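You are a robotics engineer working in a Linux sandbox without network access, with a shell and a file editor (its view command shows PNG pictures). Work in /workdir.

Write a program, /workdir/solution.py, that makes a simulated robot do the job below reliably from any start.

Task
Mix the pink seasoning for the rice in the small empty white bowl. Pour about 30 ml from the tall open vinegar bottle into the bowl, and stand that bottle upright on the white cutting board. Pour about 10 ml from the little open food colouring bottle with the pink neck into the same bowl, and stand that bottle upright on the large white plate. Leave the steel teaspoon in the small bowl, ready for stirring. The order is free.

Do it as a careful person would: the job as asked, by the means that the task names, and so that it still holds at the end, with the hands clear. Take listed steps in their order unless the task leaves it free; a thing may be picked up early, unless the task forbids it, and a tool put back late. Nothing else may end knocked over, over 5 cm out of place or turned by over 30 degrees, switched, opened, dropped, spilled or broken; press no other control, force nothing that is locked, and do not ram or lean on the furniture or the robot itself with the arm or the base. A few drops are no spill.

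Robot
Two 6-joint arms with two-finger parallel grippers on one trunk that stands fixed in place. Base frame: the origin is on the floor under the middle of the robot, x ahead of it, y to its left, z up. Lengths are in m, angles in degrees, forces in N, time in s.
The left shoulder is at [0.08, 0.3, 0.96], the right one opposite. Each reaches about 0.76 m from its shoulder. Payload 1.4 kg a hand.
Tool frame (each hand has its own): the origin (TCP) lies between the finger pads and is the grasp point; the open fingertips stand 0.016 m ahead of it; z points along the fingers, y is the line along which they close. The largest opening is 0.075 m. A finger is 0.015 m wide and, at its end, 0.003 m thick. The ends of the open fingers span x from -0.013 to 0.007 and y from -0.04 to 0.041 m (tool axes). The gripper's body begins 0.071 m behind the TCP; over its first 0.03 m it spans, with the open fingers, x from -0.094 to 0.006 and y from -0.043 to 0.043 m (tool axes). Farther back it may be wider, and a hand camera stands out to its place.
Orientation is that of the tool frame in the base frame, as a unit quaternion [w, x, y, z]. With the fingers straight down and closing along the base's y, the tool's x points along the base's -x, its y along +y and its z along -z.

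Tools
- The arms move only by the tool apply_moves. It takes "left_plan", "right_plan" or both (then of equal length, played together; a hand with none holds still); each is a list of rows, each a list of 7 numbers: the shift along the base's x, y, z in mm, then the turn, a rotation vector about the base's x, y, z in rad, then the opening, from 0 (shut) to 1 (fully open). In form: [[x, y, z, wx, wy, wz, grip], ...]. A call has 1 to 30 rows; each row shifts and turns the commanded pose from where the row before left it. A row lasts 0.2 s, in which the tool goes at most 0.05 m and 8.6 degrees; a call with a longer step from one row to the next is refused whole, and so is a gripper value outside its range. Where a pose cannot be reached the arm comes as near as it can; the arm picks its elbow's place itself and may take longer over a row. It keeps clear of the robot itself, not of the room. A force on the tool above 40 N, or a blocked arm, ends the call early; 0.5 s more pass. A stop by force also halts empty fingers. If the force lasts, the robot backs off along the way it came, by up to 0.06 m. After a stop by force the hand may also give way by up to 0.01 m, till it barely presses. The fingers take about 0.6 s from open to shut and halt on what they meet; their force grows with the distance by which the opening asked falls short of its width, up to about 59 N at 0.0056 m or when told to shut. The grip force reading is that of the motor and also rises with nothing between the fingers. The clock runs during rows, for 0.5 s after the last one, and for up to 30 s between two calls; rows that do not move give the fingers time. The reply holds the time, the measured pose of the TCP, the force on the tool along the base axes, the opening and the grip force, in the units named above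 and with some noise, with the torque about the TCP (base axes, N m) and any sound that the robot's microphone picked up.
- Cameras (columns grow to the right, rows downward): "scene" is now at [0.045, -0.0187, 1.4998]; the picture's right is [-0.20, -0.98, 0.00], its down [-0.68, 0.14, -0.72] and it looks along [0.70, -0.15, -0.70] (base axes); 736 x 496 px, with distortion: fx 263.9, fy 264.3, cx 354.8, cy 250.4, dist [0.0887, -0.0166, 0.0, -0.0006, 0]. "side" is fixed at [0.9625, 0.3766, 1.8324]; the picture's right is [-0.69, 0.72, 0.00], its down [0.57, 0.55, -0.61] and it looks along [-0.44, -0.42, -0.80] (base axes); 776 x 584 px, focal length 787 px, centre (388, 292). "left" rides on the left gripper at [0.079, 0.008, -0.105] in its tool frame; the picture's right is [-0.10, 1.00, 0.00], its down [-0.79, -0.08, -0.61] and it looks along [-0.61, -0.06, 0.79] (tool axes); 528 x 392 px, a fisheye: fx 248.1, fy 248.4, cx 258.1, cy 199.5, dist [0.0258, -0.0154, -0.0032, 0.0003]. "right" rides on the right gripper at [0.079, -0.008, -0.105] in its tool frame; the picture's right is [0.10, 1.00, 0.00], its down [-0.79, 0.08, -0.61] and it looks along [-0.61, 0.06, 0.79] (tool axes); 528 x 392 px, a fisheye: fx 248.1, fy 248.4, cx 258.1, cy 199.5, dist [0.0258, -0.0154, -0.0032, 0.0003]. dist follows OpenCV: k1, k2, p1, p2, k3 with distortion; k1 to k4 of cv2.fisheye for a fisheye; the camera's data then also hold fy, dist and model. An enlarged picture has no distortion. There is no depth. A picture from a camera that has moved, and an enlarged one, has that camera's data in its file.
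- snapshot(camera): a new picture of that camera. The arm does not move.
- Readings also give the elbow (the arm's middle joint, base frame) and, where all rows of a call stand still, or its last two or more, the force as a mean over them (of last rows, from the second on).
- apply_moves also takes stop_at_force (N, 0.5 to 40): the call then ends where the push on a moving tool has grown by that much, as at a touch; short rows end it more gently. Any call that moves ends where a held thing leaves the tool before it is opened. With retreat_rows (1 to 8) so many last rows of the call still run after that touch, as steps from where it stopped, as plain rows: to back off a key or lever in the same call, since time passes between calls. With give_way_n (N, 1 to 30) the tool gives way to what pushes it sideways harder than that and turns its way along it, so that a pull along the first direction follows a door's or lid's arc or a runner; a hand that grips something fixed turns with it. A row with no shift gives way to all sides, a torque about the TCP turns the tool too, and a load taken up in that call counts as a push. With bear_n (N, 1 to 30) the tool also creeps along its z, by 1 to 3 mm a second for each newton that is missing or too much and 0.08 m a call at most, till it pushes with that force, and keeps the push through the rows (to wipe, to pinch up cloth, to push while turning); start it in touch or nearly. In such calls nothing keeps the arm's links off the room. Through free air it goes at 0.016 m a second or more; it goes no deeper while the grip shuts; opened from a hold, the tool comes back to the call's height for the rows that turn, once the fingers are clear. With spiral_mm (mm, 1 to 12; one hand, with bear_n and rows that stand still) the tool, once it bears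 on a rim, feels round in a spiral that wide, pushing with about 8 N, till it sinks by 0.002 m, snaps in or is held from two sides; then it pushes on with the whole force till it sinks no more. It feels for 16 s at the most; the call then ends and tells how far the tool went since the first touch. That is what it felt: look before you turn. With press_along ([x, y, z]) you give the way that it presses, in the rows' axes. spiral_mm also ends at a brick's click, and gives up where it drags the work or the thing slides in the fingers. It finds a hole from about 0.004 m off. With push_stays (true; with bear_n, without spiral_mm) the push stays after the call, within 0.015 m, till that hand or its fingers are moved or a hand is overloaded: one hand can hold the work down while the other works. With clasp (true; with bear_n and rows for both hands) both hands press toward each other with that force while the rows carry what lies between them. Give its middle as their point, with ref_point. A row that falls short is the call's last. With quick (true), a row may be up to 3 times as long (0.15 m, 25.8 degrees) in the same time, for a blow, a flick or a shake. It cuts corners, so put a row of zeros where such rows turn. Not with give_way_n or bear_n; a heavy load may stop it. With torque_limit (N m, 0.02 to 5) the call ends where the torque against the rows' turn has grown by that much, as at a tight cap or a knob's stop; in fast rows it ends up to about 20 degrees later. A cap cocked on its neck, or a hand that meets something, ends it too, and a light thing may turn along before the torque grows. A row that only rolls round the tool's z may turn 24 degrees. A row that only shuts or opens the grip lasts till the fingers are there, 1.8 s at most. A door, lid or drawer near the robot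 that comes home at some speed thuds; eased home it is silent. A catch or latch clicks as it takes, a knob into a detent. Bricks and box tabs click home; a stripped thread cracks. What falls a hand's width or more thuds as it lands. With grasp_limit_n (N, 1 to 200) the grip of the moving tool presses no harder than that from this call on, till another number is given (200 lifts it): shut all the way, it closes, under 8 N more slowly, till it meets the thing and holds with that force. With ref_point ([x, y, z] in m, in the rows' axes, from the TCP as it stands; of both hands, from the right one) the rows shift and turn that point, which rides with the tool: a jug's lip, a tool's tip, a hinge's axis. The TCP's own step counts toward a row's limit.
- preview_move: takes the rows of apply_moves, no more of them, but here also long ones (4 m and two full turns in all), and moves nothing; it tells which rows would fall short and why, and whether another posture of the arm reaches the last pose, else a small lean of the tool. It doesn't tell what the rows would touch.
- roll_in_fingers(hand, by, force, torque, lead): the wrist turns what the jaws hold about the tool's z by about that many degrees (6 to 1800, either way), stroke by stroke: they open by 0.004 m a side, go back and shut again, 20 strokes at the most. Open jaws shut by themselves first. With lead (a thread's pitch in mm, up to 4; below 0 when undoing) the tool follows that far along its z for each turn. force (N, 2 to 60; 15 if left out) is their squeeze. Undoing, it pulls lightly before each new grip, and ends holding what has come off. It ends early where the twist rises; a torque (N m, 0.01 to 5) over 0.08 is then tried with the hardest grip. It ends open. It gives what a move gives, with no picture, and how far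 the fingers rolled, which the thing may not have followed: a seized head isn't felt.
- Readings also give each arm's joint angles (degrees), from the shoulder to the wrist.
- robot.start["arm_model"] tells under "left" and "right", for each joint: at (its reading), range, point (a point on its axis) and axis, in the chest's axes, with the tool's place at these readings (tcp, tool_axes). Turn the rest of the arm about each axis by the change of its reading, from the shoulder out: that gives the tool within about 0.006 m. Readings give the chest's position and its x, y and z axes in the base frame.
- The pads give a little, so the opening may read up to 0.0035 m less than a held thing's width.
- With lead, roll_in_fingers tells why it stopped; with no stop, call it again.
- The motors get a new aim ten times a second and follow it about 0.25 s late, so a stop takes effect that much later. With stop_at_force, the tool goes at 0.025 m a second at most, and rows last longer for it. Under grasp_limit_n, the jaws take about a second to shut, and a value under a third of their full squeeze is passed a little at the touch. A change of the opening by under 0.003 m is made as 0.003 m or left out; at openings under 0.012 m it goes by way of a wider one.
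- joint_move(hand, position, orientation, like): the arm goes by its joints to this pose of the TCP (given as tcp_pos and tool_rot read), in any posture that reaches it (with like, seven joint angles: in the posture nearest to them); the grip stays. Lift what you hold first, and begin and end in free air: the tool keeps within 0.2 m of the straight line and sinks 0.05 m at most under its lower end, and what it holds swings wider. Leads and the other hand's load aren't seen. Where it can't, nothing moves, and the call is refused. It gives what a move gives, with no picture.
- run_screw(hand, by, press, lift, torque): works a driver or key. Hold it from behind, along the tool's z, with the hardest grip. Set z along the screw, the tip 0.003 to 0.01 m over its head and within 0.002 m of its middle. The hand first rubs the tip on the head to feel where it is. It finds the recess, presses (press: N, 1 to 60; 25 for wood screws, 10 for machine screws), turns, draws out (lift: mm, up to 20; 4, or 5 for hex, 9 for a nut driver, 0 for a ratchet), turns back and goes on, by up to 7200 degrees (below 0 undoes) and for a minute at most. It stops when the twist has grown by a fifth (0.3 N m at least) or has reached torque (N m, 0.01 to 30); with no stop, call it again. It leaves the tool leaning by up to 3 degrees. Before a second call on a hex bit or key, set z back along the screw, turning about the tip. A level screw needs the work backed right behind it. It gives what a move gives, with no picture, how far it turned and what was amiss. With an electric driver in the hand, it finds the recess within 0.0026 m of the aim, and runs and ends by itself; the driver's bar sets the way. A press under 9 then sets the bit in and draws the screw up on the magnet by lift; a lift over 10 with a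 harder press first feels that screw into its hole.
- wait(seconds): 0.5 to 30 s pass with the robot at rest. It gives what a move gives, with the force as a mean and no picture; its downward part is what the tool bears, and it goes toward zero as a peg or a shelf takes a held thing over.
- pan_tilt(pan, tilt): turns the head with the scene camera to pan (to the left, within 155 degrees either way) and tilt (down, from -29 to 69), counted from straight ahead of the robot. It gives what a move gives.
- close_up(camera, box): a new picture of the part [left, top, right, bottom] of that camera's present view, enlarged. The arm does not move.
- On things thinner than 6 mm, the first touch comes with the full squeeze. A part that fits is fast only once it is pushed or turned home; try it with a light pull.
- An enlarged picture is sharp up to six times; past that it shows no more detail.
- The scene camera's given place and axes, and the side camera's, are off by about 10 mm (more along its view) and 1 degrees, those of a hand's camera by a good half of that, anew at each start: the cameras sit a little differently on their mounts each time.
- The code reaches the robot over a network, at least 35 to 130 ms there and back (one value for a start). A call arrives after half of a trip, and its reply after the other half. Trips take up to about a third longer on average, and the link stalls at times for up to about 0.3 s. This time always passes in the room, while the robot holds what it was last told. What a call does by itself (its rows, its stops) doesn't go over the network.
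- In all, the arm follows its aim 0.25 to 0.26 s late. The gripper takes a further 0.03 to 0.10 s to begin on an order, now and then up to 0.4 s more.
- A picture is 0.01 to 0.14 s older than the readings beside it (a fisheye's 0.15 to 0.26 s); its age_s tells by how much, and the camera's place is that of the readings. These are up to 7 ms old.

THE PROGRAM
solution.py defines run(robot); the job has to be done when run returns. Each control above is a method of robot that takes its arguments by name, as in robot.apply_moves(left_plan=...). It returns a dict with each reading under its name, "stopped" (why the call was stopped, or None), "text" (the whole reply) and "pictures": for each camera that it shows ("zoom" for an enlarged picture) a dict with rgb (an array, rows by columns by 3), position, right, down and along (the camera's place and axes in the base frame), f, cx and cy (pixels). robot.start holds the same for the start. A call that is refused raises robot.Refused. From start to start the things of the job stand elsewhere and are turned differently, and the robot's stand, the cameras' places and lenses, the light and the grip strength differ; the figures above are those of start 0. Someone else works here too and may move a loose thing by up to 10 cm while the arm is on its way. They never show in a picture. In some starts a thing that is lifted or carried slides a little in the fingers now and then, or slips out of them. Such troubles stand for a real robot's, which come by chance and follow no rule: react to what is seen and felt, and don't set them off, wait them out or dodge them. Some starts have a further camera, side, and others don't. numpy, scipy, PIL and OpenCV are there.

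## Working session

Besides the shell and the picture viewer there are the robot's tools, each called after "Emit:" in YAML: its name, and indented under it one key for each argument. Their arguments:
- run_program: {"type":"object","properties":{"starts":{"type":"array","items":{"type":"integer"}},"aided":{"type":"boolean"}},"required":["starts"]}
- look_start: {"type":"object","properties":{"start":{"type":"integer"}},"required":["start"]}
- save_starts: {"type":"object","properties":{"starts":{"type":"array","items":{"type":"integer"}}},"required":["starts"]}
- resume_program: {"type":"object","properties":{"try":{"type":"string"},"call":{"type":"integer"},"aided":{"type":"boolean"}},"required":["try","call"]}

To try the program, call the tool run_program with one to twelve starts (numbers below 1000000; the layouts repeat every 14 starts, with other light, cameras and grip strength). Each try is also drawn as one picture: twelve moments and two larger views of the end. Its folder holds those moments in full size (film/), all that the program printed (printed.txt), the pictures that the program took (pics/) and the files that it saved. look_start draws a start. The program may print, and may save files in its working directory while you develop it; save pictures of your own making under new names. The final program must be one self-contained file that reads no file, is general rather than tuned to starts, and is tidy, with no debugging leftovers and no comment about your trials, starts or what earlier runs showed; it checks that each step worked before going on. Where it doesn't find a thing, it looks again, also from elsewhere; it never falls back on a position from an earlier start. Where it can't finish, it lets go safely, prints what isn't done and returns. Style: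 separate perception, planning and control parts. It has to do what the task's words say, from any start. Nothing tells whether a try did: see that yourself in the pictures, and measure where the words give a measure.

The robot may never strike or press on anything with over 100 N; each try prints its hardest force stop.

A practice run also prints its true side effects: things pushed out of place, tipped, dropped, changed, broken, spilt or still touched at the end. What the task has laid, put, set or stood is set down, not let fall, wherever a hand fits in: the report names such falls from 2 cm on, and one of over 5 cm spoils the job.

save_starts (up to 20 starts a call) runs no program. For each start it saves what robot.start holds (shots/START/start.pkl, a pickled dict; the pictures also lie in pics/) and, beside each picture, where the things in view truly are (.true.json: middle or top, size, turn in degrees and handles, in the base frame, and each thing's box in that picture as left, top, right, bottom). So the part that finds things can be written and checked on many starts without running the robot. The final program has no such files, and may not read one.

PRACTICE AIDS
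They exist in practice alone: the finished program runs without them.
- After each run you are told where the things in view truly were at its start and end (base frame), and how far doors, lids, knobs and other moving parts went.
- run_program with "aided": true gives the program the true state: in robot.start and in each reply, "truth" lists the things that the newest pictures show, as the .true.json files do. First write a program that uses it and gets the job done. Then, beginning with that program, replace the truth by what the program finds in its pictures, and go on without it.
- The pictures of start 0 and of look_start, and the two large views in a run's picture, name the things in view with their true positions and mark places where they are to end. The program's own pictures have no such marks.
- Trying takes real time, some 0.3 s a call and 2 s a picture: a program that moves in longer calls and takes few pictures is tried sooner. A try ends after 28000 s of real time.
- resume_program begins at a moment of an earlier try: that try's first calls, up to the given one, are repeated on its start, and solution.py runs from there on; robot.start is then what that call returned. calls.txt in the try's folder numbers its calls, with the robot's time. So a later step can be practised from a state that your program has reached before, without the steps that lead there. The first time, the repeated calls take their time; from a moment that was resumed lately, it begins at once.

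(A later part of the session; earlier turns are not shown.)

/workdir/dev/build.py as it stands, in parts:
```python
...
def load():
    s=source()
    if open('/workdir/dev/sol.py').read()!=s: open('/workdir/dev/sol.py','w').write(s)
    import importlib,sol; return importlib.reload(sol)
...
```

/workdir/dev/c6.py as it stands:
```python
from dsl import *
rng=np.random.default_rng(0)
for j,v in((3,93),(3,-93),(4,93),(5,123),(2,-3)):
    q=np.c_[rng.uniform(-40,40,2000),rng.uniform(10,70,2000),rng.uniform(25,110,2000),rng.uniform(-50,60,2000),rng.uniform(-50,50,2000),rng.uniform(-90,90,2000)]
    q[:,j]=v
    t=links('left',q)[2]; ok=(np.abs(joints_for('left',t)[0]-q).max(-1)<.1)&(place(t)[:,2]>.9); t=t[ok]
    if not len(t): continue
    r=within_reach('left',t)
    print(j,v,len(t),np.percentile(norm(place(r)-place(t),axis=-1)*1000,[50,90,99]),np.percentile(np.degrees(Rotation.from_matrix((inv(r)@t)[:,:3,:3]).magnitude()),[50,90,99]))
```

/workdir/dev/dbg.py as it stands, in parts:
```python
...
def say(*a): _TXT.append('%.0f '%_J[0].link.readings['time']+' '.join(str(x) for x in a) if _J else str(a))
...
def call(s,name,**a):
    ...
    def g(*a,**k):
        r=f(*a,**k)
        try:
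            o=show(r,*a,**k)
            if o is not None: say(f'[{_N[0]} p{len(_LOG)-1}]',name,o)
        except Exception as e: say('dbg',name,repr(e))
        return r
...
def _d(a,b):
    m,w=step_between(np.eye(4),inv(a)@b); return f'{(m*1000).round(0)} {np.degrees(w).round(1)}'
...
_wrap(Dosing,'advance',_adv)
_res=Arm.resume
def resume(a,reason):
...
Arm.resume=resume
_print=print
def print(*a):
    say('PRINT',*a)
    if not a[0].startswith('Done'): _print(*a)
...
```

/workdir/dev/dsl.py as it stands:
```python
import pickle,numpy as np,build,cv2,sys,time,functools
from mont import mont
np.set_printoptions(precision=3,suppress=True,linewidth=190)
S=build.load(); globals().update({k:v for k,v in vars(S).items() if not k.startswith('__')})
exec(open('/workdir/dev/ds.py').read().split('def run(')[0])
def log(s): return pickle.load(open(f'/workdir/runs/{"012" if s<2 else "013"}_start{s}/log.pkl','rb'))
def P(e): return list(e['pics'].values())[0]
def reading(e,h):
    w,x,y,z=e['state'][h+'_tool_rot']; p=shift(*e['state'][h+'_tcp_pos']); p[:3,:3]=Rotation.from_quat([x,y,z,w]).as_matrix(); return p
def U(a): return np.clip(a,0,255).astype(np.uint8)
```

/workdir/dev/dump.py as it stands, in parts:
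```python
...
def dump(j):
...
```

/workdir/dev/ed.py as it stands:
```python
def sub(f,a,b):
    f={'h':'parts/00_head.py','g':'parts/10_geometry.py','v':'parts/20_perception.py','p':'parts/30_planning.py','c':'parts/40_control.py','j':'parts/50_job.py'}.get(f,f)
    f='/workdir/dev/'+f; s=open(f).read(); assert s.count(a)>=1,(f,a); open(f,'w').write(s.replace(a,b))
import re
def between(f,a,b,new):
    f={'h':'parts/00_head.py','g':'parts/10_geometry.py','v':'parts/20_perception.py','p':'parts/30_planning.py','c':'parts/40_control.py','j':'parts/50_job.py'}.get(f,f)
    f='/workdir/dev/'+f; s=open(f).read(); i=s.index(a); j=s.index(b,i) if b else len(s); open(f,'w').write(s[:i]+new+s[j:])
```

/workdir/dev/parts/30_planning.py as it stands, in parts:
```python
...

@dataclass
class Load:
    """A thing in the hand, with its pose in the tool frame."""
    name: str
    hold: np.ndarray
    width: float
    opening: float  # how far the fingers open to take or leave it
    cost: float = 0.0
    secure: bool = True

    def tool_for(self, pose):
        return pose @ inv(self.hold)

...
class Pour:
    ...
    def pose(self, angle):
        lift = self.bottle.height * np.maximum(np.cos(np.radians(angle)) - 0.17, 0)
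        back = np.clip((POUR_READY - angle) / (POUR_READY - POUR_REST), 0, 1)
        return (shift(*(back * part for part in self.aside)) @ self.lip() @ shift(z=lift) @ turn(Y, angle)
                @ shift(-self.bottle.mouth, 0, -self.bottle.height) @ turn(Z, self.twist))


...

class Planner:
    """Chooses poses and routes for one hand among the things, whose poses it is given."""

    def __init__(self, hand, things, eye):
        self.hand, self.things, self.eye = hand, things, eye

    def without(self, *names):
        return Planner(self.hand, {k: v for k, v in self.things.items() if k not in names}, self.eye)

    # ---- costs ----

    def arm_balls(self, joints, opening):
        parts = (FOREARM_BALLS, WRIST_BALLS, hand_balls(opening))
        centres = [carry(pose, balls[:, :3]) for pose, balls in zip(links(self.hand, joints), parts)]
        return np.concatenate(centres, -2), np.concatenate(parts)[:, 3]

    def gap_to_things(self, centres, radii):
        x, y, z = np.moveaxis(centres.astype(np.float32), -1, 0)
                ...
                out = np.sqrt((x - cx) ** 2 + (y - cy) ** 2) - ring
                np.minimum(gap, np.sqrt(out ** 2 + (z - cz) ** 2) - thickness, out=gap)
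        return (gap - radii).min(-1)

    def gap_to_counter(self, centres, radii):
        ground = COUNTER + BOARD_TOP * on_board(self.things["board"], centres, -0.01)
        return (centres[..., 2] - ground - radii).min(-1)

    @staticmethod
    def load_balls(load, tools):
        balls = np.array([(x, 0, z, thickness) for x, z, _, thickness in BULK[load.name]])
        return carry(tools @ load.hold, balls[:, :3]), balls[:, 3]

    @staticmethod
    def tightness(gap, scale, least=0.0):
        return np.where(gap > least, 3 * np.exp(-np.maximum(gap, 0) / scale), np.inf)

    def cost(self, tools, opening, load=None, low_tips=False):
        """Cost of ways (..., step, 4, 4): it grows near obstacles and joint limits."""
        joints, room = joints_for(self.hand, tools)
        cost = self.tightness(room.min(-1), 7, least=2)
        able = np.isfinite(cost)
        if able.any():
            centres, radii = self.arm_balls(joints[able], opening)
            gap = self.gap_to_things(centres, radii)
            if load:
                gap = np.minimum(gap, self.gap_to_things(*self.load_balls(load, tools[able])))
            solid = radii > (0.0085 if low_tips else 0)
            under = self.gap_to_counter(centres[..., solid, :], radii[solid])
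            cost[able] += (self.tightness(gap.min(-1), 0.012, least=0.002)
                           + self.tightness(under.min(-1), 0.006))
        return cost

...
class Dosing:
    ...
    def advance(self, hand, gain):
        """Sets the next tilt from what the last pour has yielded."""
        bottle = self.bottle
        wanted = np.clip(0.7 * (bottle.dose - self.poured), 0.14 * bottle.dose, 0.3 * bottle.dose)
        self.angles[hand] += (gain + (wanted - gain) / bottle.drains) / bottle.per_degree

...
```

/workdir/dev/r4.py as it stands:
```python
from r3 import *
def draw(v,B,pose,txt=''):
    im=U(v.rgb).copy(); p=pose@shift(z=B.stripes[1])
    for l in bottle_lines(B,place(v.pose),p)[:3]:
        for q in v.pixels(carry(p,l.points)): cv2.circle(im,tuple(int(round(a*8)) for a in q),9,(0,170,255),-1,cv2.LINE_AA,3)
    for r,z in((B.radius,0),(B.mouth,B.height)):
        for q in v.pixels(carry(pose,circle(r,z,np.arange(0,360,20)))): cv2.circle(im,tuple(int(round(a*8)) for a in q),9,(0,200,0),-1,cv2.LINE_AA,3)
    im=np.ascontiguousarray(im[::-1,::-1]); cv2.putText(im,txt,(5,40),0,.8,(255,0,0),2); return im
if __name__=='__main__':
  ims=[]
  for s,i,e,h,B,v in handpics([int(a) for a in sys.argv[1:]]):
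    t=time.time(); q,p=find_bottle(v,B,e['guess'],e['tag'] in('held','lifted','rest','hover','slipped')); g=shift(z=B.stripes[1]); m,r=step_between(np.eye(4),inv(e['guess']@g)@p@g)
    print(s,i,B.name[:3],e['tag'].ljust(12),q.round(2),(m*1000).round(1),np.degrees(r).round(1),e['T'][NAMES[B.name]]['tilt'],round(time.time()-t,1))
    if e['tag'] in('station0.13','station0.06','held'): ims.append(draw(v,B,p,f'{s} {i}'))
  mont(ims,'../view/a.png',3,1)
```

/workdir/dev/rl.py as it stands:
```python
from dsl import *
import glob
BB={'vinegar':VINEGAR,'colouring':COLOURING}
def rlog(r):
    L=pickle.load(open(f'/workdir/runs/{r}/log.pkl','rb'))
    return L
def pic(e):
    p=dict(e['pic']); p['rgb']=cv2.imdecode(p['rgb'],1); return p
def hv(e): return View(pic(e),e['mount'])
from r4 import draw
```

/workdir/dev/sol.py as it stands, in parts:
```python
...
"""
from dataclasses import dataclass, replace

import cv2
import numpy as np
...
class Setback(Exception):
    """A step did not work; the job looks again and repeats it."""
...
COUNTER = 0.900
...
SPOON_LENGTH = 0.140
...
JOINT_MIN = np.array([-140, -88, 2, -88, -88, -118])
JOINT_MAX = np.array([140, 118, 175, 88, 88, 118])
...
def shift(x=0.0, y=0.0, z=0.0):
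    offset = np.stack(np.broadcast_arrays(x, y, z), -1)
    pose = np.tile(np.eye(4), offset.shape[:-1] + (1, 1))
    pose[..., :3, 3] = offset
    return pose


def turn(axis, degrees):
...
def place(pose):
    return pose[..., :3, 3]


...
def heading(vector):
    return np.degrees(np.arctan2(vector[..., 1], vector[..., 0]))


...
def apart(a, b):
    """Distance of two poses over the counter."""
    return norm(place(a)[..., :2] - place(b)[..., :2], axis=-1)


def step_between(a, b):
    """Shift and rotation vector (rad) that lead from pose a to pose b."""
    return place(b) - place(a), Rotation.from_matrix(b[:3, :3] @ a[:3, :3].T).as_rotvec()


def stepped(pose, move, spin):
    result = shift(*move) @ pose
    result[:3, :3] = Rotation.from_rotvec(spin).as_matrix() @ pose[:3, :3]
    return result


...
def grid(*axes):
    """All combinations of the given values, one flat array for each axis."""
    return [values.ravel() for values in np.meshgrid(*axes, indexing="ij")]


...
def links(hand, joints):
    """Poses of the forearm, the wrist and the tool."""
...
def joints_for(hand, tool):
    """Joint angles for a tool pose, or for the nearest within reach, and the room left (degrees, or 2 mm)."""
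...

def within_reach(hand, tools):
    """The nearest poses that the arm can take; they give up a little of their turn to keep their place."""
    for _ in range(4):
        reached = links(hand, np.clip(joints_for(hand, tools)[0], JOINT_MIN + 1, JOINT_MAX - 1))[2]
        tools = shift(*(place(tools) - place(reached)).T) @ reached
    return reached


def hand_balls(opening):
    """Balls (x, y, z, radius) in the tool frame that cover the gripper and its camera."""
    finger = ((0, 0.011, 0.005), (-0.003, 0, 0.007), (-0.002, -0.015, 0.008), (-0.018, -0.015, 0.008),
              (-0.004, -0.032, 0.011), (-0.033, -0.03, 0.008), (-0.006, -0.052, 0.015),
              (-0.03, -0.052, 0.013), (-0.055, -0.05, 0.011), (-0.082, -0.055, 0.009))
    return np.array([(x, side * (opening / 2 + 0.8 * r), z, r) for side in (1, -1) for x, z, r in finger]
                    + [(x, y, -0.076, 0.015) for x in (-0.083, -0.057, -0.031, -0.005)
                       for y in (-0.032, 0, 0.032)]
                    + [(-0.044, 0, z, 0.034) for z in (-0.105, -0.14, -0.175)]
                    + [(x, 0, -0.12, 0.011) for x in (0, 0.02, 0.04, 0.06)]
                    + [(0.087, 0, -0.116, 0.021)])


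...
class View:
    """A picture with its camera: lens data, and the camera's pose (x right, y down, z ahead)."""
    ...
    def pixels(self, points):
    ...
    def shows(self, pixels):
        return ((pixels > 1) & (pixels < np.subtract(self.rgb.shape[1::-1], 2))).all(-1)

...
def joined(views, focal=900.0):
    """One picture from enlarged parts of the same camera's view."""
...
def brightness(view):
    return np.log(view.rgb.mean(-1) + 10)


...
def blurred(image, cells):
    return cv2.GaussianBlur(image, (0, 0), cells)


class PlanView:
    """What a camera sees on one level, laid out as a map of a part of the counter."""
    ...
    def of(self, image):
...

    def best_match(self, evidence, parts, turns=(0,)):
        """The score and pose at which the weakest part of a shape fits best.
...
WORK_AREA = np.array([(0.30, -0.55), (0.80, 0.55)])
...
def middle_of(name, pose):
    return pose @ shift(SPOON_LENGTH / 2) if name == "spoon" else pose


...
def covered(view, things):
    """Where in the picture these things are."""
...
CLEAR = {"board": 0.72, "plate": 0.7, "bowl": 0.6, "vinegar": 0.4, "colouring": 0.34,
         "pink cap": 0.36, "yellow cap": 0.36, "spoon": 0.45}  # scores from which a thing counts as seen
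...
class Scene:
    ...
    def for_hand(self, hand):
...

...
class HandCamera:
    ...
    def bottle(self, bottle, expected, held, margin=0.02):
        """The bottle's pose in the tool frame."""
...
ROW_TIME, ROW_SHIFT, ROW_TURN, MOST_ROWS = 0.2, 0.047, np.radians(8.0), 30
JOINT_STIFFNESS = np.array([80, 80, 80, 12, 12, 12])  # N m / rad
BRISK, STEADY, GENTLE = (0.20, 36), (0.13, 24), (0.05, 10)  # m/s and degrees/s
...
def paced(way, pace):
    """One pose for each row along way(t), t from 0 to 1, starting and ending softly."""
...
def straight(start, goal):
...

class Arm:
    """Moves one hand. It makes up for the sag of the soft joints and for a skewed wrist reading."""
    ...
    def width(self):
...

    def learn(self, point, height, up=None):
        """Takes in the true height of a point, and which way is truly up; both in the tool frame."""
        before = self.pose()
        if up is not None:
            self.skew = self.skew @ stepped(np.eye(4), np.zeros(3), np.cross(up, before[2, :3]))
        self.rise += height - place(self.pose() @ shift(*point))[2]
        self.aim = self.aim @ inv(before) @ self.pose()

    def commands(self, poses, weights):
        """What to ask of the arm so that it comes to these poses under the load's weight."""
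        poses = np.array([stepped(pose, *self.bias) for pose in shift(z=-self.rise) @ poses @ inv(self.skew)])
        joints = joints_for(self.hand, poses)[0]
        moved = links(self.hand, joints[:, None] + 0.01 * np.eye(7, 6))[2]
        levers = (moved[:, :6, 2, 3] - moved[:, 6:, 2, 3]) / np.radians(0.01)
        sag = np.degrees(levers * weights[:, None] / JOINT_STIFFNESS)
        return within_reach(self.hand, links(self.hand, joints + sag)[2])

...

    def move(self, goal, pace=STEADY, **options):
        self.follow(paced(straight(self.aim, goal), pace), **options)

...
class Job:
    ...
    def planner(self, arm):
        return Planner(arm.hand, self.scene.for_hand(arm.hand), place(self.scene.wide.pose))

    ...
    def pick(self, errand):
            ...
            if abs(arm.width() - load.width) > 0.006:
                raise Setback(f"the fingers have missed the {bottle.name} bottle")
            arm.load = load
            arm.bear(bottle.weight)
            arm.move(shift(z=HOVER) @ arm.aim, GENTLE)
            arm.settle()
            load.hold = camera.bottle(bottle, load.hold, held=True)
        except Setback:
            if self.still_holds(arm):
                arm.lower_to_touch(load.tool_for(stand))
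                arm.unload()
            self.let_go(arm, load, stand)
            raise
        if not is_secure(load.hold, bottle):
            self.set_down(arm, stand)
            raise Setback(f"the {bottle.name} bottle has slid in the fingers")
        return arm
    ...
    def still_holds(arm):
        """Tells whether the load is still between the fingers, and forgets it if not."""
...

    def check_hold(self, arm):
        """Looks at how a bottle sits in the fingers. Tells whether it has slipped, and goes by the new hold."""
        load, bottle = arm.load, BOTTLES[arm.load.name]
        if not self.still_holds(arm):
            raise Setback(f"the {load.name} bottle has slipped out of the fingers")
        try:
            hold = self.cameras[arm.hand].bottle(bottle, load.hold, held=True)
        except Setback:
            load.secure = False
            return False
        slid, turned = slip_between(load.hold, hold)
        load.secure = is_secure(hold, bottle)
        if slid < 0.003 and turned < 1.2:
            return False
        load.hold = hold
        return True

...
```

```bash
cd /workdir/dev; cat > e34.py <<'E'
from ed import *
between('g','def within_reach','def hand_balls','''def within_reach(hand, tools):
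    """The nearest poses that the arm can take; they give up a little of their turn to keep their place."""
    for part in (0.2,) * 12 + (1,):
        joints = joints_for(hand, tools)[0]
        reached = links(hand, joints + part * (np.clip(joints, JOINT_MIN + 1, JOINT_MAX - 1) - joints))[2]
        tools = shift(*(place(tools) - place(reached)).T) @ reached
    return reached


''')
between('c','    def commands','    def move(self','''    def as_read(self, poses):
        """What the readings tell when the hand is truly at these poses."""
        return shift(z=-self.rise) @ poses @ inv(self.skew)

    def commands(self, poses, weights):
        """What to ask of the arm so that it comes to these poses under the load's weight."""
        poses = np.array([stepped(pose, *self.bias) for pose in self.as_read(poses)])
        joints = joints_for(self.hand, poses)[0]
        moved = links(self.hand, joints[:, None] + 0.01 * np.eye(7, 6))[2]
        levers = (moved[:, :6, 2, 3] - moved[:, 6:, 2, 3]) / np.radians(0.01)
        sag = np.degrees(levers * weights[:, None] / JOINT_STIFFNESS)
        return within_reach(self.hand, links(self.hand, joints + sag)[2])

    def send(self, poses, weight, **options):
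        """Plays the poses, one a row, while the weight borne changes to the one given. Tells what stopped it."""
        rows = []
        for command in self.commands(poses, np.linspace(self.weight, weight, len(poses) + 1)[1:]):
            move, spin = step_between(self.command, command)
            parts = int(max(norm(move) / ROW_SHIFT, norm(spin) / ROW_TURN)) + 1
            rows += [[*(move * 1000 / parts).tolist(), *(spin / parts).tolist(), self.grip]] * parts
            self.command = command
        self.aim, self.weight = poses[-1], weight
        for first in range(0, len(rows), MOST_ROWS):
            plan = {f"{self.hand}_plan": rows[first:first + MOST_ROWS]}
            stopped = self.link.call("apply_moves", **plan, **options)["stopped"]
            if stopped:
                self.command = self.reading()
                return stopped
        return None

    def follow(self, poses, weight=None, **options):
        """Goes through the poses, and breaks off the step if the hand does not arrive."""
        stopped = self.send(poses, self.weight if weight is None else weight, **options)
        if stopped:
            self.recover()
            raise Setback(f"the {self.hand} arm has {stopped}")
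        move, spin = step_between(self.aim, self.pose())
        if norm(move) > 0.04 or norm(spin) > np.radians(12):
            self.go_on_from_here()
            raise Setback(f"the {self.hand} arm did not reach its aim")

    def recover(self):
        """After a stop it is unknown how much of a load the arm bears, until it has lifted it clear."""
        self.bias = np.zeros((2, 3))
        if self.holds() and self.weight:
            self.send(paced(straight(self.pose(), shift(z=0.015) @ self.pose()), GENTLE), self.weight)
        self.go_on_from_here()

    def go_on_from_here(self):
        self.aim, self.bias = self.pose(), np.zeros((2, 3))
        self.command = self.commands(self.aim[None], np.array([self.weight]))[0]

''')
sub('c','''    def learn(self''','''    def holds(self):
        """Tells whether the load is still between the fingers, and forgets it if not."""
        if self.load and self.width() < (0.0008 if self.load.name == "spoon" else 0.7 * self.load.width):
            self.load, self.weight = None, 0.0
        return self.load is not None

    def learn(self''')
between('j','    @staticmethod\n    def still_holds','    def check_hold','')
sub('j','self.still_holds(arm)','arm.holds()')
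sub('j','Planner(arm.hand, self.scene.for_hand(arm.hand), place(self.scene.wide.pose))','Planner(arm.hand, arm.as_read, self.scene.for_hand(arm.hand), place(self.scene.wide.pose))')
between('p','class Planner:','    # ---- costs ----','''@dataclass
class Planner:
    """Chooses poses and routes for one hand among the things."""
    hand: str
    as_read: Callable  # from the hand's true poses to those that its joints have to take
    things: dict
    eye: np.ndarray    # where the scene camera is

    def without(self, *names):
        return replace(self, things={name: pose for name, pose in self.things.items() if name not in names})

''')
sub('h','from dataclasses import dataclass, replace\n','from dataclasses import dataclass, replace\nfrom typing import Callable\n')
sub('p','''        cost = self.tightness(room.min(-1), 7, least=2)
''','''        room_as_read = joints_for(self.hand, self.as_read(tools))[1].min(-1)
        cost = (self.tightness(room.min(-1), 7, least=2) + 3 * np.exp(-np.maximum(room_as_read, -20) / 7)) / 2
''')
sub('p','np.clip(0.7 * (bottle.dose - self.poured), 0.14 * bottle.dose, 0.3 * bottle.dose)','np.clip(0.6 * (bottle.dose - self.poured), 0.12 * bottle.dose, 0.3 * bottle.dose)')
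between('dbg.py','_res=Arm.resume','_print=print','''_res=Arm.go_on_from_here
def resume(a):
    say('RESUME','aim-pose',_d(a.aim,a.pose()),'aimq',joints_for(a.hand,a.aim)[0].round(0),a.link.readings[a.hand+'_joint angles'],'w',a.width(),a.weight,place(a.pose()).round(3)); _res(a)
Arm.go_on_from_here=resume
''')
E
python3 e34.py; python3 c6.py; cat > c9.py <<'E'
from dsl import *
for q in([27,39,43,92,3,103],[27,45,33,101,3,103],[24,32,59,90,-6,108],[0,0,100,95,0,0]):
    t=links('right',np.array([q],float))[2]; r=within_reach('right',t)
    print(joints_for('right',r)[0],norm(place(r)-place(t))*1000,np.degrees(Rotation.from_matrix((inv(r)@t)[:,:3,:3]).magnitude()))
E
python3 c9.py; grep -l REACH ../runs/027_start*/dbg.txt; grep -B4 -A2 'left the tool;' ../runs/027_start200/dbg.txt | grep '^[0-9]' | cut -c1-210; grep -B8 'the bowl is not seen' ../runs/027_start206/dbg.txt | cut -c1-200
```

```text
3 93 1362 [0.538 3.683 6.181] [4.442 8.014 9.681]
3 -93 1954 [ 2.746 13.645 19.208] [ 7.578 18.843 24.932]
5 123 1467 [0.313 0.362 2.105] [5.967 6.186 6.44 ]
[[ 27.     35.383  49.42   87.      3.    103.   ]] 0.020107618323374987 [2.196]
[[ 27.     34.492  51.712  87.      3.    103.   ]] 0.06780248224392153 [5.796]
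[[ 24.     29.859  62.409  87.     -6.    108.   ]] 0.07953933052202555 [1.732]
[[  0.     -8.729 104.518  87.      0.     -0.   ]] 7.312395194835152 [12.211]
../runs/027_start201/dbg.txt
../runs/027_start209/dbg.txt
292 [179 p76] find_bottle vin False 1.00 [-0. -2.  0.] [ 0.1  0.1 -0. ] None
292 [179 p76] agree right [23. -4.  0.] rise 11 skew [0. 0. 0.] [ 0.6 -3.3 -3.9]
297 [182 p77] find_bottle vin False 0.92 [-0. -1.  0.] [ 0.1  0.  -0. ] None
297 [182 p77] agree right [22. -6.  0.] rise 10 skew [0. 0. 0.] [ 0.6 -3.3 -4. ]
305 STOPPED stopped in row 7 (right hand): the held thing left the tool; the commanded pose is now the measured one
305 RESUME stopped: stopped in row 7 (right hand): the held thing left the tool; the commanded pose is now the measured one aim-pose [-44.   0.   2.] [-0.3 -6.8  0.9] aimq [ -0.  35.  83. -20.  -7.   1.] time: 
308 PRINT Trying again: the right arm stopped: stopped in row 7 (right hand): the held thing left the tool; the commanded pose is now the measured one
312 [192 p79] find_spoon 0.70 [ 0.492 -0.193  0.9  ] 180 None
312 [192 p79] update unseen [] boa[ 0.789 -0.015] pla[0.469 0.278] bow[ 0.555 -0.031] vin[ 0.679 -0.316] col[0.468 0.274] pin[0.625 0.331] yel[ 0.535 -0.397] spo[ 0.562 -0.193]
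579 [344 p141] lower_to_touch True [-1.  0. 10.]
582 [347 p142] find_spoon 0.68 [ 0.501 -0.199  0.9  ] 180 None
582 [347 p142] agree right [ 9. -4.  0.] rise 1 skew [0. 0. 0.] [ 0.5 -3.5 -3.5]
589 [352 p142] lower_to_touch True [ 1.  0. -1.]
595 STOPPED stopped in row 10 (right hand): the held thing left the tool; the commanded pose is now the measured one
595 RESUME stopped: stopped in row 10 (right hand): the held thing left the tool; the commanded pose is now the measured one aim-pose [3. 0. 3.] [-0.1  0.5  0. ] aimq [16. 12. 95. 44. -7. 14.] time: 594.8
595 PRINT Trying again: the right arm stopped: stopped in row 10 (right hand): the held thing left the tool; the commanded pose is now the measured one
601 [358 p144] update unseen [] boa[ 0.789 -0.015] pla[0.469 0.278] bow[ 0.555 -0.031] vin[ 0.725 -0.092] col[0.468 0.274] pin[0.625 0.331] yel[ 0.535 -0.397]
601 [359 p145] refit_outline bowl 0.98 [-10.  -1.   9.] [-0.3  0.9 -0. ]
628 [374 p149] find_spoon 0.66 [ 0.492 -0.2    0.9  ] -178 None
628 [374 p149] agree right [10. -4.  0.] rise 2 skew [0. 0. 0.] [ 0.5 -3.5 -3.5]
636 [380 p149] lower_to_touch True [-0.  0. -2.]
641 [383 p149] take_spoon w [0.0581, 0.0078]
644 STOPPED stopped in row 6 (right hand): the held thing left the tool; the commanded pose is now the measured one
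644 RESUME stopped: stopped in row 6 (right hand): the held thing left the tool; the commanded pose is now the measured one aim-pose [-129. -117.  -91.] [ 17.9 -21.5 -63.7] aimq [24. 32. 61. 52. 18. 95.] time: 
644 PRINT Trying again: the right arm stopped: stopped in row 6 (right hand): the held thing left the tool; the commanded pose is now the measured one
649 [387 p151] update unseen [] boa[ 0.789 -0.015] pla[0.469 0.278] bow[ 0.555 -0.031] vin[ 0.725 -0.092] col[0.468 0.274] pin[0.625 0.329] yel[ 0.535 -0.397]
649 [388 p152] refit_outline bowl 0.98 [-10.  -1.   9.] [-0.2  0.8  0. ]
47 [36 p13] find_bottle col False 0.88 [ 3. -5. -2.] [0.6 2.1 0. ] None
47 [36 p13] agree right [-8. -2.  0.] rise -12 skew [0. 0. 0.] [-1.6 -1.8  2.6]
52 [39 p14] find_bottle col False 1.00 [-2. -5. -3.] [-0.6  0.5 -0. ] None
52 [39 p14] agree right [-8. -7.  0.] rise -9 skew [0. 0. 0.] [-1.9 -2.3  3.1]
62 [46 p15] find_bottle col True 1.00 [ 1. -0.  2.] [0.4 0.  0. ] None
62 [46 p15] pick w [0.0302, 0.0307]
62 [46 p15] pour 2.51 toward -90.0 twist 50 above 0.038 aside [0. 0. 0.]
62 [47 p16] refit_outline bowl 0.25 [-4.  3.  6.] [-0.7  0.1 -0. ]
62 PRINT Trying again: the bowl is not seen where it was
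```

```bash
cd /workdir/dev; python3 - <<'E'
from ed import *
sub('g','(0.2,) * 12 + (1,)','(0.25,) * 15 + (1,)')
E
python3 c9.py; for s in 201 209; do grep -B5 -A4 REACH ../runs/027_start$s/dbg.txt | grep -v 'update unseen' | cut -c1-200; echo; done; grep -h 'find_spoon' ../runs/027_start*/dbg.txt | awk '{print $5}' | sort -n | uniq -c | tr '\n' ' ' | tr -s ' '
```

```text
[[ 27.     35.38   49.426  87.      3.    103.   ]] 0.0001503275887671111 [2.194]
[[ 27.     34.48   51.732  87.      3.    103.   ]] 0.0007213820885867662 [5.788]
[[ 24.     29.846  62.43   87.     -6.    108.   ]] 0.0027482355630033726 [1.724]
[[  0.    -10.174 105.312  87.      0.     -0.   ]] 2.8935380069222796 [12.862]
376 [234 p98] check_hold True secure True [ 0.007 -0.     0.097] 15.8
382 [237 p99] refit_outline board 0.71 [-5.  1.  4.] [-0.9  0.7 -0. ]
382 [238 p100] find_bottle vin True 0.96 [ 0.  0. -0.] [-0.2  0.1 -0. ] None
387 [241 p100] lower_to_touch True [ 5. -1.  1.]
388 [243 p101] find_bottle vin True 0.96 [-0.  0.  0.] [-0.   0.1 -0. ] None
390 REACH , approached as far as the arm can: row 1 (row 1: the arm can't take that pose from this posture; short by 0.0 m and 3.0 degrees) 
393 [245 p101] put w [0.075, 0.0745]
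393 [245 p101] put w [0.075, 0.0745]
393 [245 p101] put w [0.075, 0.0745]
398 [248 p103] find_spoon 0.57 [ 0.393 -0.09   0.9  ] 42 None

580 [331 p147] find_bottle vin True 0.92 [ 0. -0. -0.] [-0.1  0.2 -0. ] None
580 [331 p147] check_hold False secure False [ 0.02  -0.     0.104] 20.8
584 [333 p147] lower_to_touch True [ 8. -2.  5.]
586 [335 p148] find_bottle vin True 0.92 [-0. -0.  0.] [ 0.3  0.1 -0. ] None
586 [335 p148] check_hold False secure False [ 0.02  -0.     0.104] 20.8
589 REACH , approached as far as the arm can: row 1 (row 1: the arm can't take that pose from this posture; short by 0.0 m and 4.0 degrees) 
591 [337 p148] put w [0.0746, 0.0305]
591 [337 p148] put w [0.0746, 0.0305]
596 [340 p150] find_spoon 0.62 [ 0.405 -0.096  0.9  ] -90 None

 1 0.30 3 0.37 1 0.38 2 0.39 5 0.40 1 0.42 2 0.43 2 0.44 1 0.47 1 0.48 2 0.49 1 0.50 1 0.52 4 0.55 4 0.56 8 0.57 8 0.59 5 0.60 7 0.61 5 0.62 7 0.63 12 0.64 35 0.65 3 0.66 9 0.67 2 0.68 5 0.69 4 0.70 4 0.71 1 0.72 2 0.73 2 0.74 1 0.75 
```

View /workdir/runs/027_start200/film.png

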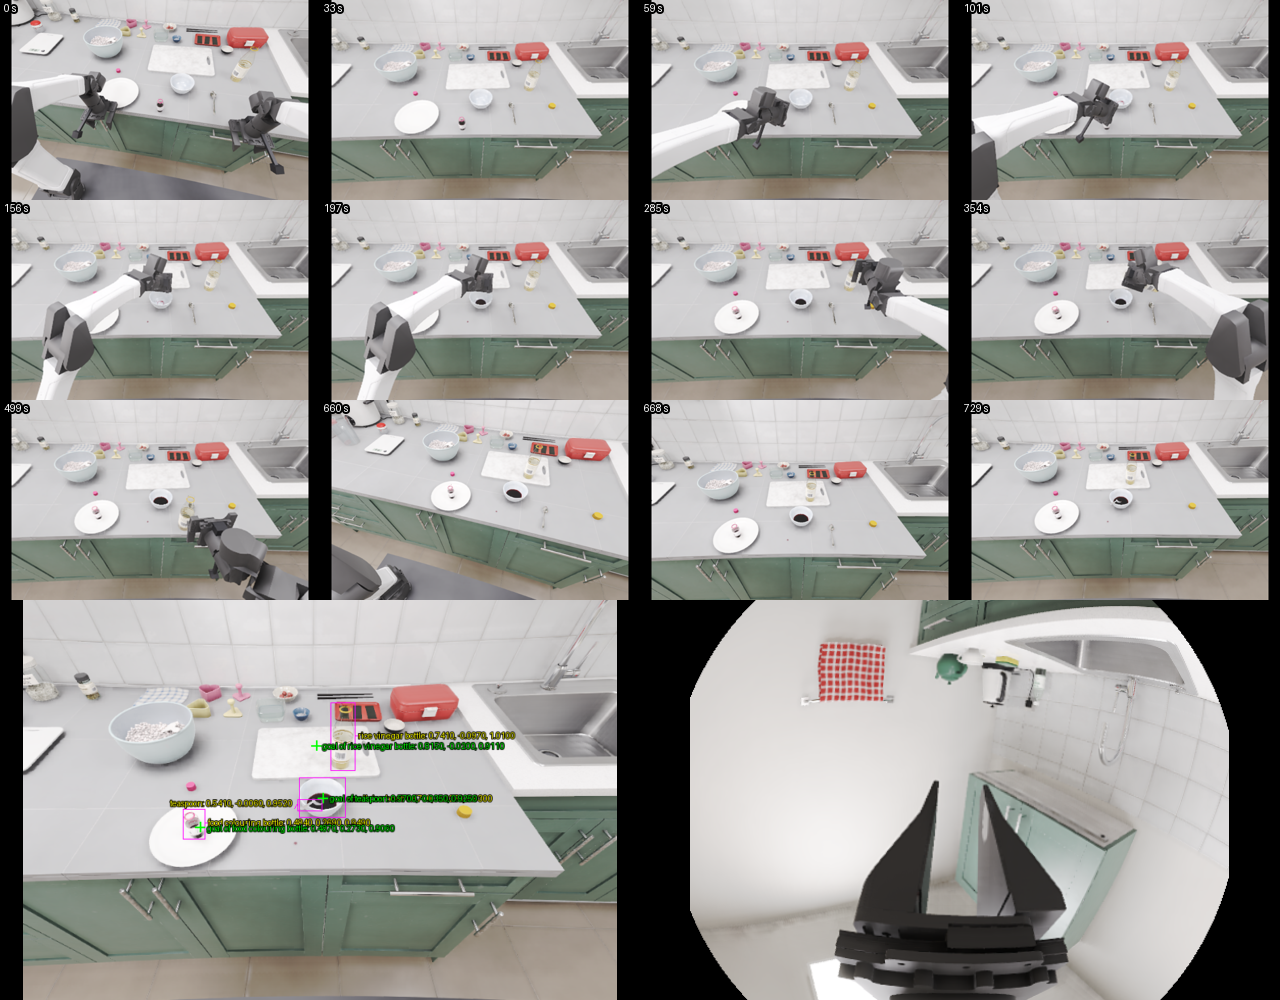

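```bash
cd /workdir/dev; sed -n '/^644 PRINT/,$p' ../runs/027_start200/dbg.txt | grep '^[0-9]' | cut -c1-110 | head -32; cat > c10.py <<'E'
from rl import *
L=rlog('027_start200'); ims=[]
for i,e in enumerate(L):
    if i>150 and e['stack'][1:3]==['enlarge','overview'] and len(ims)<6:
        v=View(pic(e)); px=v.pixels(np.array([.48,-.2,.9])).astype(int)
        if v.shows(px): ims.append(cv2.resize(cv2.getRectSubPix(U(v.rgb),(260,260),tuple(map(float,px))),(300,300)))
for i,e in enumerate(L):
    if i>150 and 'room_view' in e['stack'] and len(ims)<10: ims.append(cv2.resize(U(pic(e)['rgb']),(300,300)))
while len(ims)%5: ims.append(ims[0]*0)
cv2.imwrite('../view/a.png',np.vstack([np.hstack(ims[k:k+5]) for k in range(0,len(ims),5)])[...,::-1])
E
python3 c10.py
```

```text
644 PRINT Trying again: the right arm stopped: stopped in row 6 (right hand): the held thing left the tool; th
649 [387 p151] update unseen [] boa[ 0.789 -0.015] pla[0.469 0.278] bow[ 0.555 -0.031] vin[ 0.725 -0.092] col[
649 [388 p152] refit_outline bowl 0.98 [-10.  -1.   9.] [-0.2  0.8  0. ]
649 [388 p152] pool_covered 0.00
649 [390 p154] find_spoon 0.43 [ 0.471 -0.181  0.9  ] 174 None
649 [390 p154] update unseen ['spoon'] boa[ 0.789 -0.015] pla[0.469 0.278] bow[ 0.555 -0.031] vin[ 0.725 -0.09
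660 [394 p157] find_spoon 0.49 [ 0.476 -0.186  0.9  ] 174 None
660 [394 p157] update unseen [] spo[ 0.545 -0.193]
669 [400 p160] take_spoon left 6.81 (array([ 0.123, -0.004,  0.011]), 0.036)
669 [400 p160] take_spoon right 2.96 (array([ 0.12 , -0.   ,  0.014]), 0.036)
669 [400 p160] spoon_lookouts [array([0.   , 0.   , 0.085]), array([0.  , 0.  , 0.11]), array([0.  , 0.  , 0.0
676 [404 p161] find_spoon 0.52 [ 0.475 -0.185  0.9  ] 170 None
676 [404 p161] agree right [-0.  0.  0.] rise 2 skew [0. 0. 0.] [ 0.5 -3.5 -3.5]
684 [410 p161] lower_to_touch True [ 1.  1. -2.]
687 [413 p162] find_spoon 0.50 [ 0.475 -0.187  0.9  ] 170 None
687 [413 p162] agree right [-0. -1.  0.] rise 2 skew [0. 0. 0.] [ 0.5 -3.5 -3.5]
696 [420 p162] lower_to_touch True [ 1.  0. -1.]
702 [423 p162] take_spoon w [0.0581, 0.0083]
709 [426 p163] refit_outline bowl 0.80 [-9. -2.  8.] [-0.5  0.9 -0. ]
717 [431 p163] lay_spoon w [0.0581, 0.0244]
722 [434 p165] find_spoon 0.40 [ 0.369 -0.244  0.9  ] -84 None
722 [434 p165] update unseen ['spoon'] boa[ 0.789 -0.015] pla[0.469 0.278] bow[ 0.556 -0.031] vin[ 0.725 -0.09
722 [435 p166] refit_outline bowl 0.95 [-10.   2.   9.] [-0.   0.9  0. ]
722 [435 p166] pool_covered 0.14
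722 PRINT Done: 10.9 of 10 ml colouring poured
722 PRINT Done: colouring bottle on the plate
722 PRINT Done: 30.2 of 30 ml vinegar poured
722 PRINT Done: vinegar bottle on the board
722 PRINT Done: spoon in the bowl
```

View /workdir/view/a.png

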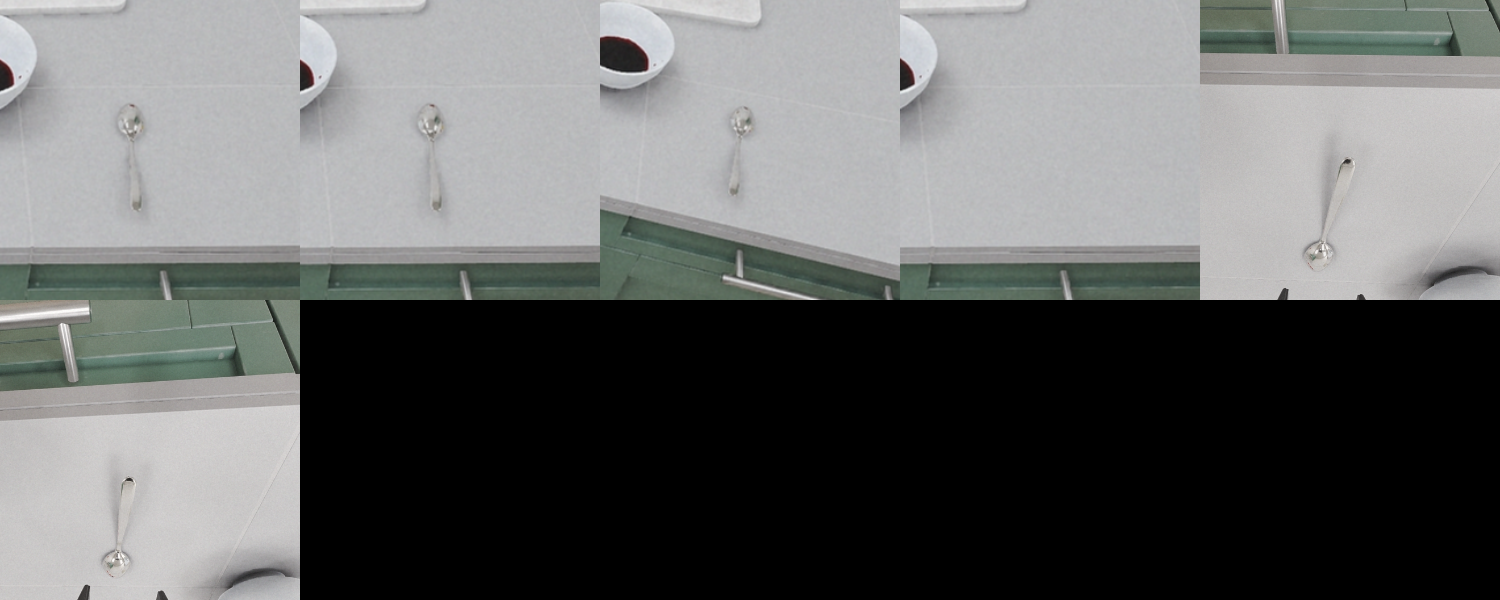

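```bash
cd /workdir/dev; cat > c11.py <<'E'
# collect scene overviews with the spoon's true state
from rl import *
import re,json
S=[]
for r in sorted(glob.glob('/workdir/runs/02[0457]_start*')):
    n=r.split('/')[-1]; L=rlog(n); T=open(r+'/dbg.txt').read().split('\n'); seen=0; laid=False; got=[]
    for k,l in enumerate(T):
        if 'lay_spoon w' in l: laid=True
        m=re.search(r'p(\d+)\] update unseen \[(.*?)\] boa',l)
        if not m or 'find_spoon' not in T[k-1]: continue
        i=int(m[1]); th={a:shift(float(b),float(c),.9) for a,b,c in re.findall(r'(\w{3})\[\s*(-?[\d.]+)\s+(-?[\d.]+)\s*\]',l)}
        if len(th)<7: continue
        got.append((i,laid,th))
    pick=[g for g in got if not g[1]]; pick=pick[:1]+pick[-1:] if len(pick)>1 else pick
    for i,laid,th in pick+[g for g in got if g[1]][:1]:
        v=joined([View(pic(L[i-1])),View(pic(L[i]))]); things={f:th[f[:3]] for f in CLEAR if f[:3] in th and f!='spoon'}
        things['board']=things['board']@turn(Z,1.5)
        v.rgb=U(v.rgb); v.picture={k:x for k,x in v.picture.items() if k!='rgb'}
        S.append(dict(n=n,i=i,laid=laid,view=(v.rgb,v.picture,v.pose),things=things,res=L[i]['res']))
pickle.dump(S,open('spoonset.pkl','wb')); print(len(S))
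print('present',np.sort([s['res'][0] for s in S if not s['laid']])[:14])
for s in S:
    if s['laid']: print(s['n'][4:],'%.2f'%s['res'][0],place(middle_of('spoon',s['res'][1]))[:2].round(2),round(heading(s['res'][1][:3,0])),end=' | ')
E
python3 c11.py
```

```text
105
present [0.429 0.494 0.508 0.513 0.526 0.529 0.532 0.539 0.54  0.546 0.555 0.558 0.559 0.561]
start133 0.42 [ 0.39 -0.28] 84 | start136 0.47 [0.38 0.33] -90 | start138 0.44 [ 0.39 -0.06] 84 | start32 0.43 [ 0.36 -0.45] -90 | start33 0.35 [0.33 0.41] 90 | start34 0.37 [0.32 0.02] 90 | start36 0.43 [0.34 0.53] 90 | start37 0.38 [0.34 0.32] -84 | start41 0.38 [0.69 0.52] 84 | start44 0.39 [ 0.35 -0.34] -84 | start45 0.37 [0.34 0.31] -90 | start34 0.36 [0.67 0.5 ] 90 | start39 0.35 [0.35 0.41] -90 | start41 0.38 [0.69 0.52] 84 | start200 0.40 [ 0.37 -0.24] -84 | start201 0.39 [ 0.34 -0.36] -84 | start202 0.38 [0.33 0.54] 84 | start203 0.44 [ 0.38 -0.25] -84 | start204 0.40 [0.71 0.52] 84 | start205 0.40 [ 0.32 -0.17] -84 | start207 0.37 [ 0.33 -0.41] -90 | start208 0.40 [0.76 0.39] -36 | start209 0.39 [0.35 0.54] 90 | start210 0.42 [ 0.39 -0.37] -84 | start211 0.40 [0.7  0.42] 84 | 
```

```bash
cd /workdir/dev; cat > c12.py <<'E'
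from rl import *
import sol
from multiprocessing import Pool
cv2.setNumThreads(1)
D=pickle.load(open('spoonset.pkl','rb'))
def parts_v(kind):
    x, y = grid(np.arange(-0.03, SPOON_LENGTH + 0.03, 0.001), np.arange(-0.03, 0.0301, 0.001))
    scoop = (np.hypot((x - 0.022) / 0.022, y / 0.0145) - 1) * 0.0145
    handle = np.hypot(x - np.clip(x, 0.04, SPOON_LENGTH - 0.003), y) - 0.003
    clear = (np.minimum(scoop, handle) > 0.006) & (np.minimum(scoop, handle) < 0.014)
    parts = [((scoop < 0) & (side * y > 0.005), clear & (x < 0.065)) for side in (1, -1)]
    parts += [((handle < 0) & (x > 0.05), clear & (x > 0.05))]
    parts += [((handle < 0) & (x > 0.11), (clear & (x > SPOON_LENGTH)) if kind==0 else (x>SPOON_LENGTH+.007)&(np.abs(y)<.004))]
    points = place(shift(x - SPOON_LENGTH / 2, y))
    return [(points[on], points[off]) for on, off in parts]
def find(view, area, hidden, kind, wide):
    plan = PlanView(view, COUNTER + 0.006, area, SPOON_LENGTH / 2 + 0.02, 0.0015)
    light = plan.of(blurred(brightness(view), 0.5))
    glitter = np.sqrt(blurred((blurred(light, 0.5) - blurred(light, wide)) ** 2, 1))
    ground = np.log(cv2.medianBlur(plan.of(view.rgb).astype(np.uint8), 31) + 10.0)
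    ground -= np.median(ground[plan.searched & plan.inside], 0)
    bare = (np.ptp(ground, axis=-1) < 0.1) & (ground.mean(-1) > -0.6) & (plan.of(hidden) == 0) & plan.inside
    glitter /= np.clip(5 * np.median(glitter[plan.searched]), 0.015, 0.04)
    return plan.best_match(np.where(bare, np.tanh(glitter), 0.35), parts_v(kind), range(0,360,6))
V=[(1,1.6),(1,2.4)]
def job(s):
    rgb,p,pose=s['view']; v=View(dict(p,rgb=rgb),pose); hid=covered(v,s['things'])
    return [find(v,WORK_AREA,hid,*a) for a in V]
if __name__=='__main__':
    D=[s for s in D if s['laid']]+sorted([s for s in D if not s['laid']],key=lambda s:s['res'][0])[:36]
    R=Pool(2).map(job,D)
    for k,a in enumerate(V):
        print(a,'present',np.sort([r[k][0] for r,s in zip(R,D) if not s['laid']])[:12].round(2),'maxdev',max(apart(middle_of('spoon',r[k][1]),middle_of('spoon',s['res'][1])) for r,s in zip(R,D) if not s['laid']))
        print('   absent',*['%.2f%s'%(x,p) for x,p in sorted([(r[k][0],str(place(middle_of('spoon',r[k][1]))[:2].round(2))) for r,s in zip(R,D) if s['laid']])[::-1][:9]])
E
time python3 c12.py
```

```text
(1, 1.6) present [0.43 0.5  0.52 0.54 0.54 0.56 0.56 0.56 0.56 0.56 0.57 0.57] maxdev 0.0760148011902943
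   absent 0.46[0.38 0.25] 0.46[0.34 0.  ] 0.44[ 0.34 -0.34] 0.44[ 0.4  -0.44] 0.43[ 0.36 -0.16] 0.43[0.33 0.35] 0.42[ 0.37 -0.46] 0.42[ 0.35 -0.28] 0.41[ 0.33 -0.15]
(1, 2.4) present [0.41 0.46 0.46 0.46 0.49 0.5  0.5  0.5  0.5  0.5  0.5  0.51] maxdev 0.0755182698473447
   absent 0.45[0.38 0.26] 0.45[ 0.39 -0.53] 0.45[ 0.36 -0.54] 0.44[0.49 0.42] 0.44[ 0.33 -0.02] 0.43[0.34 0.01] 0.43[0.7  0.59] 0.43[ 0.34 -0.36] 0.42[ 0.36 -0.16]
real	4m34.914s
user	8m28.952s
sys	0m1.129s
```

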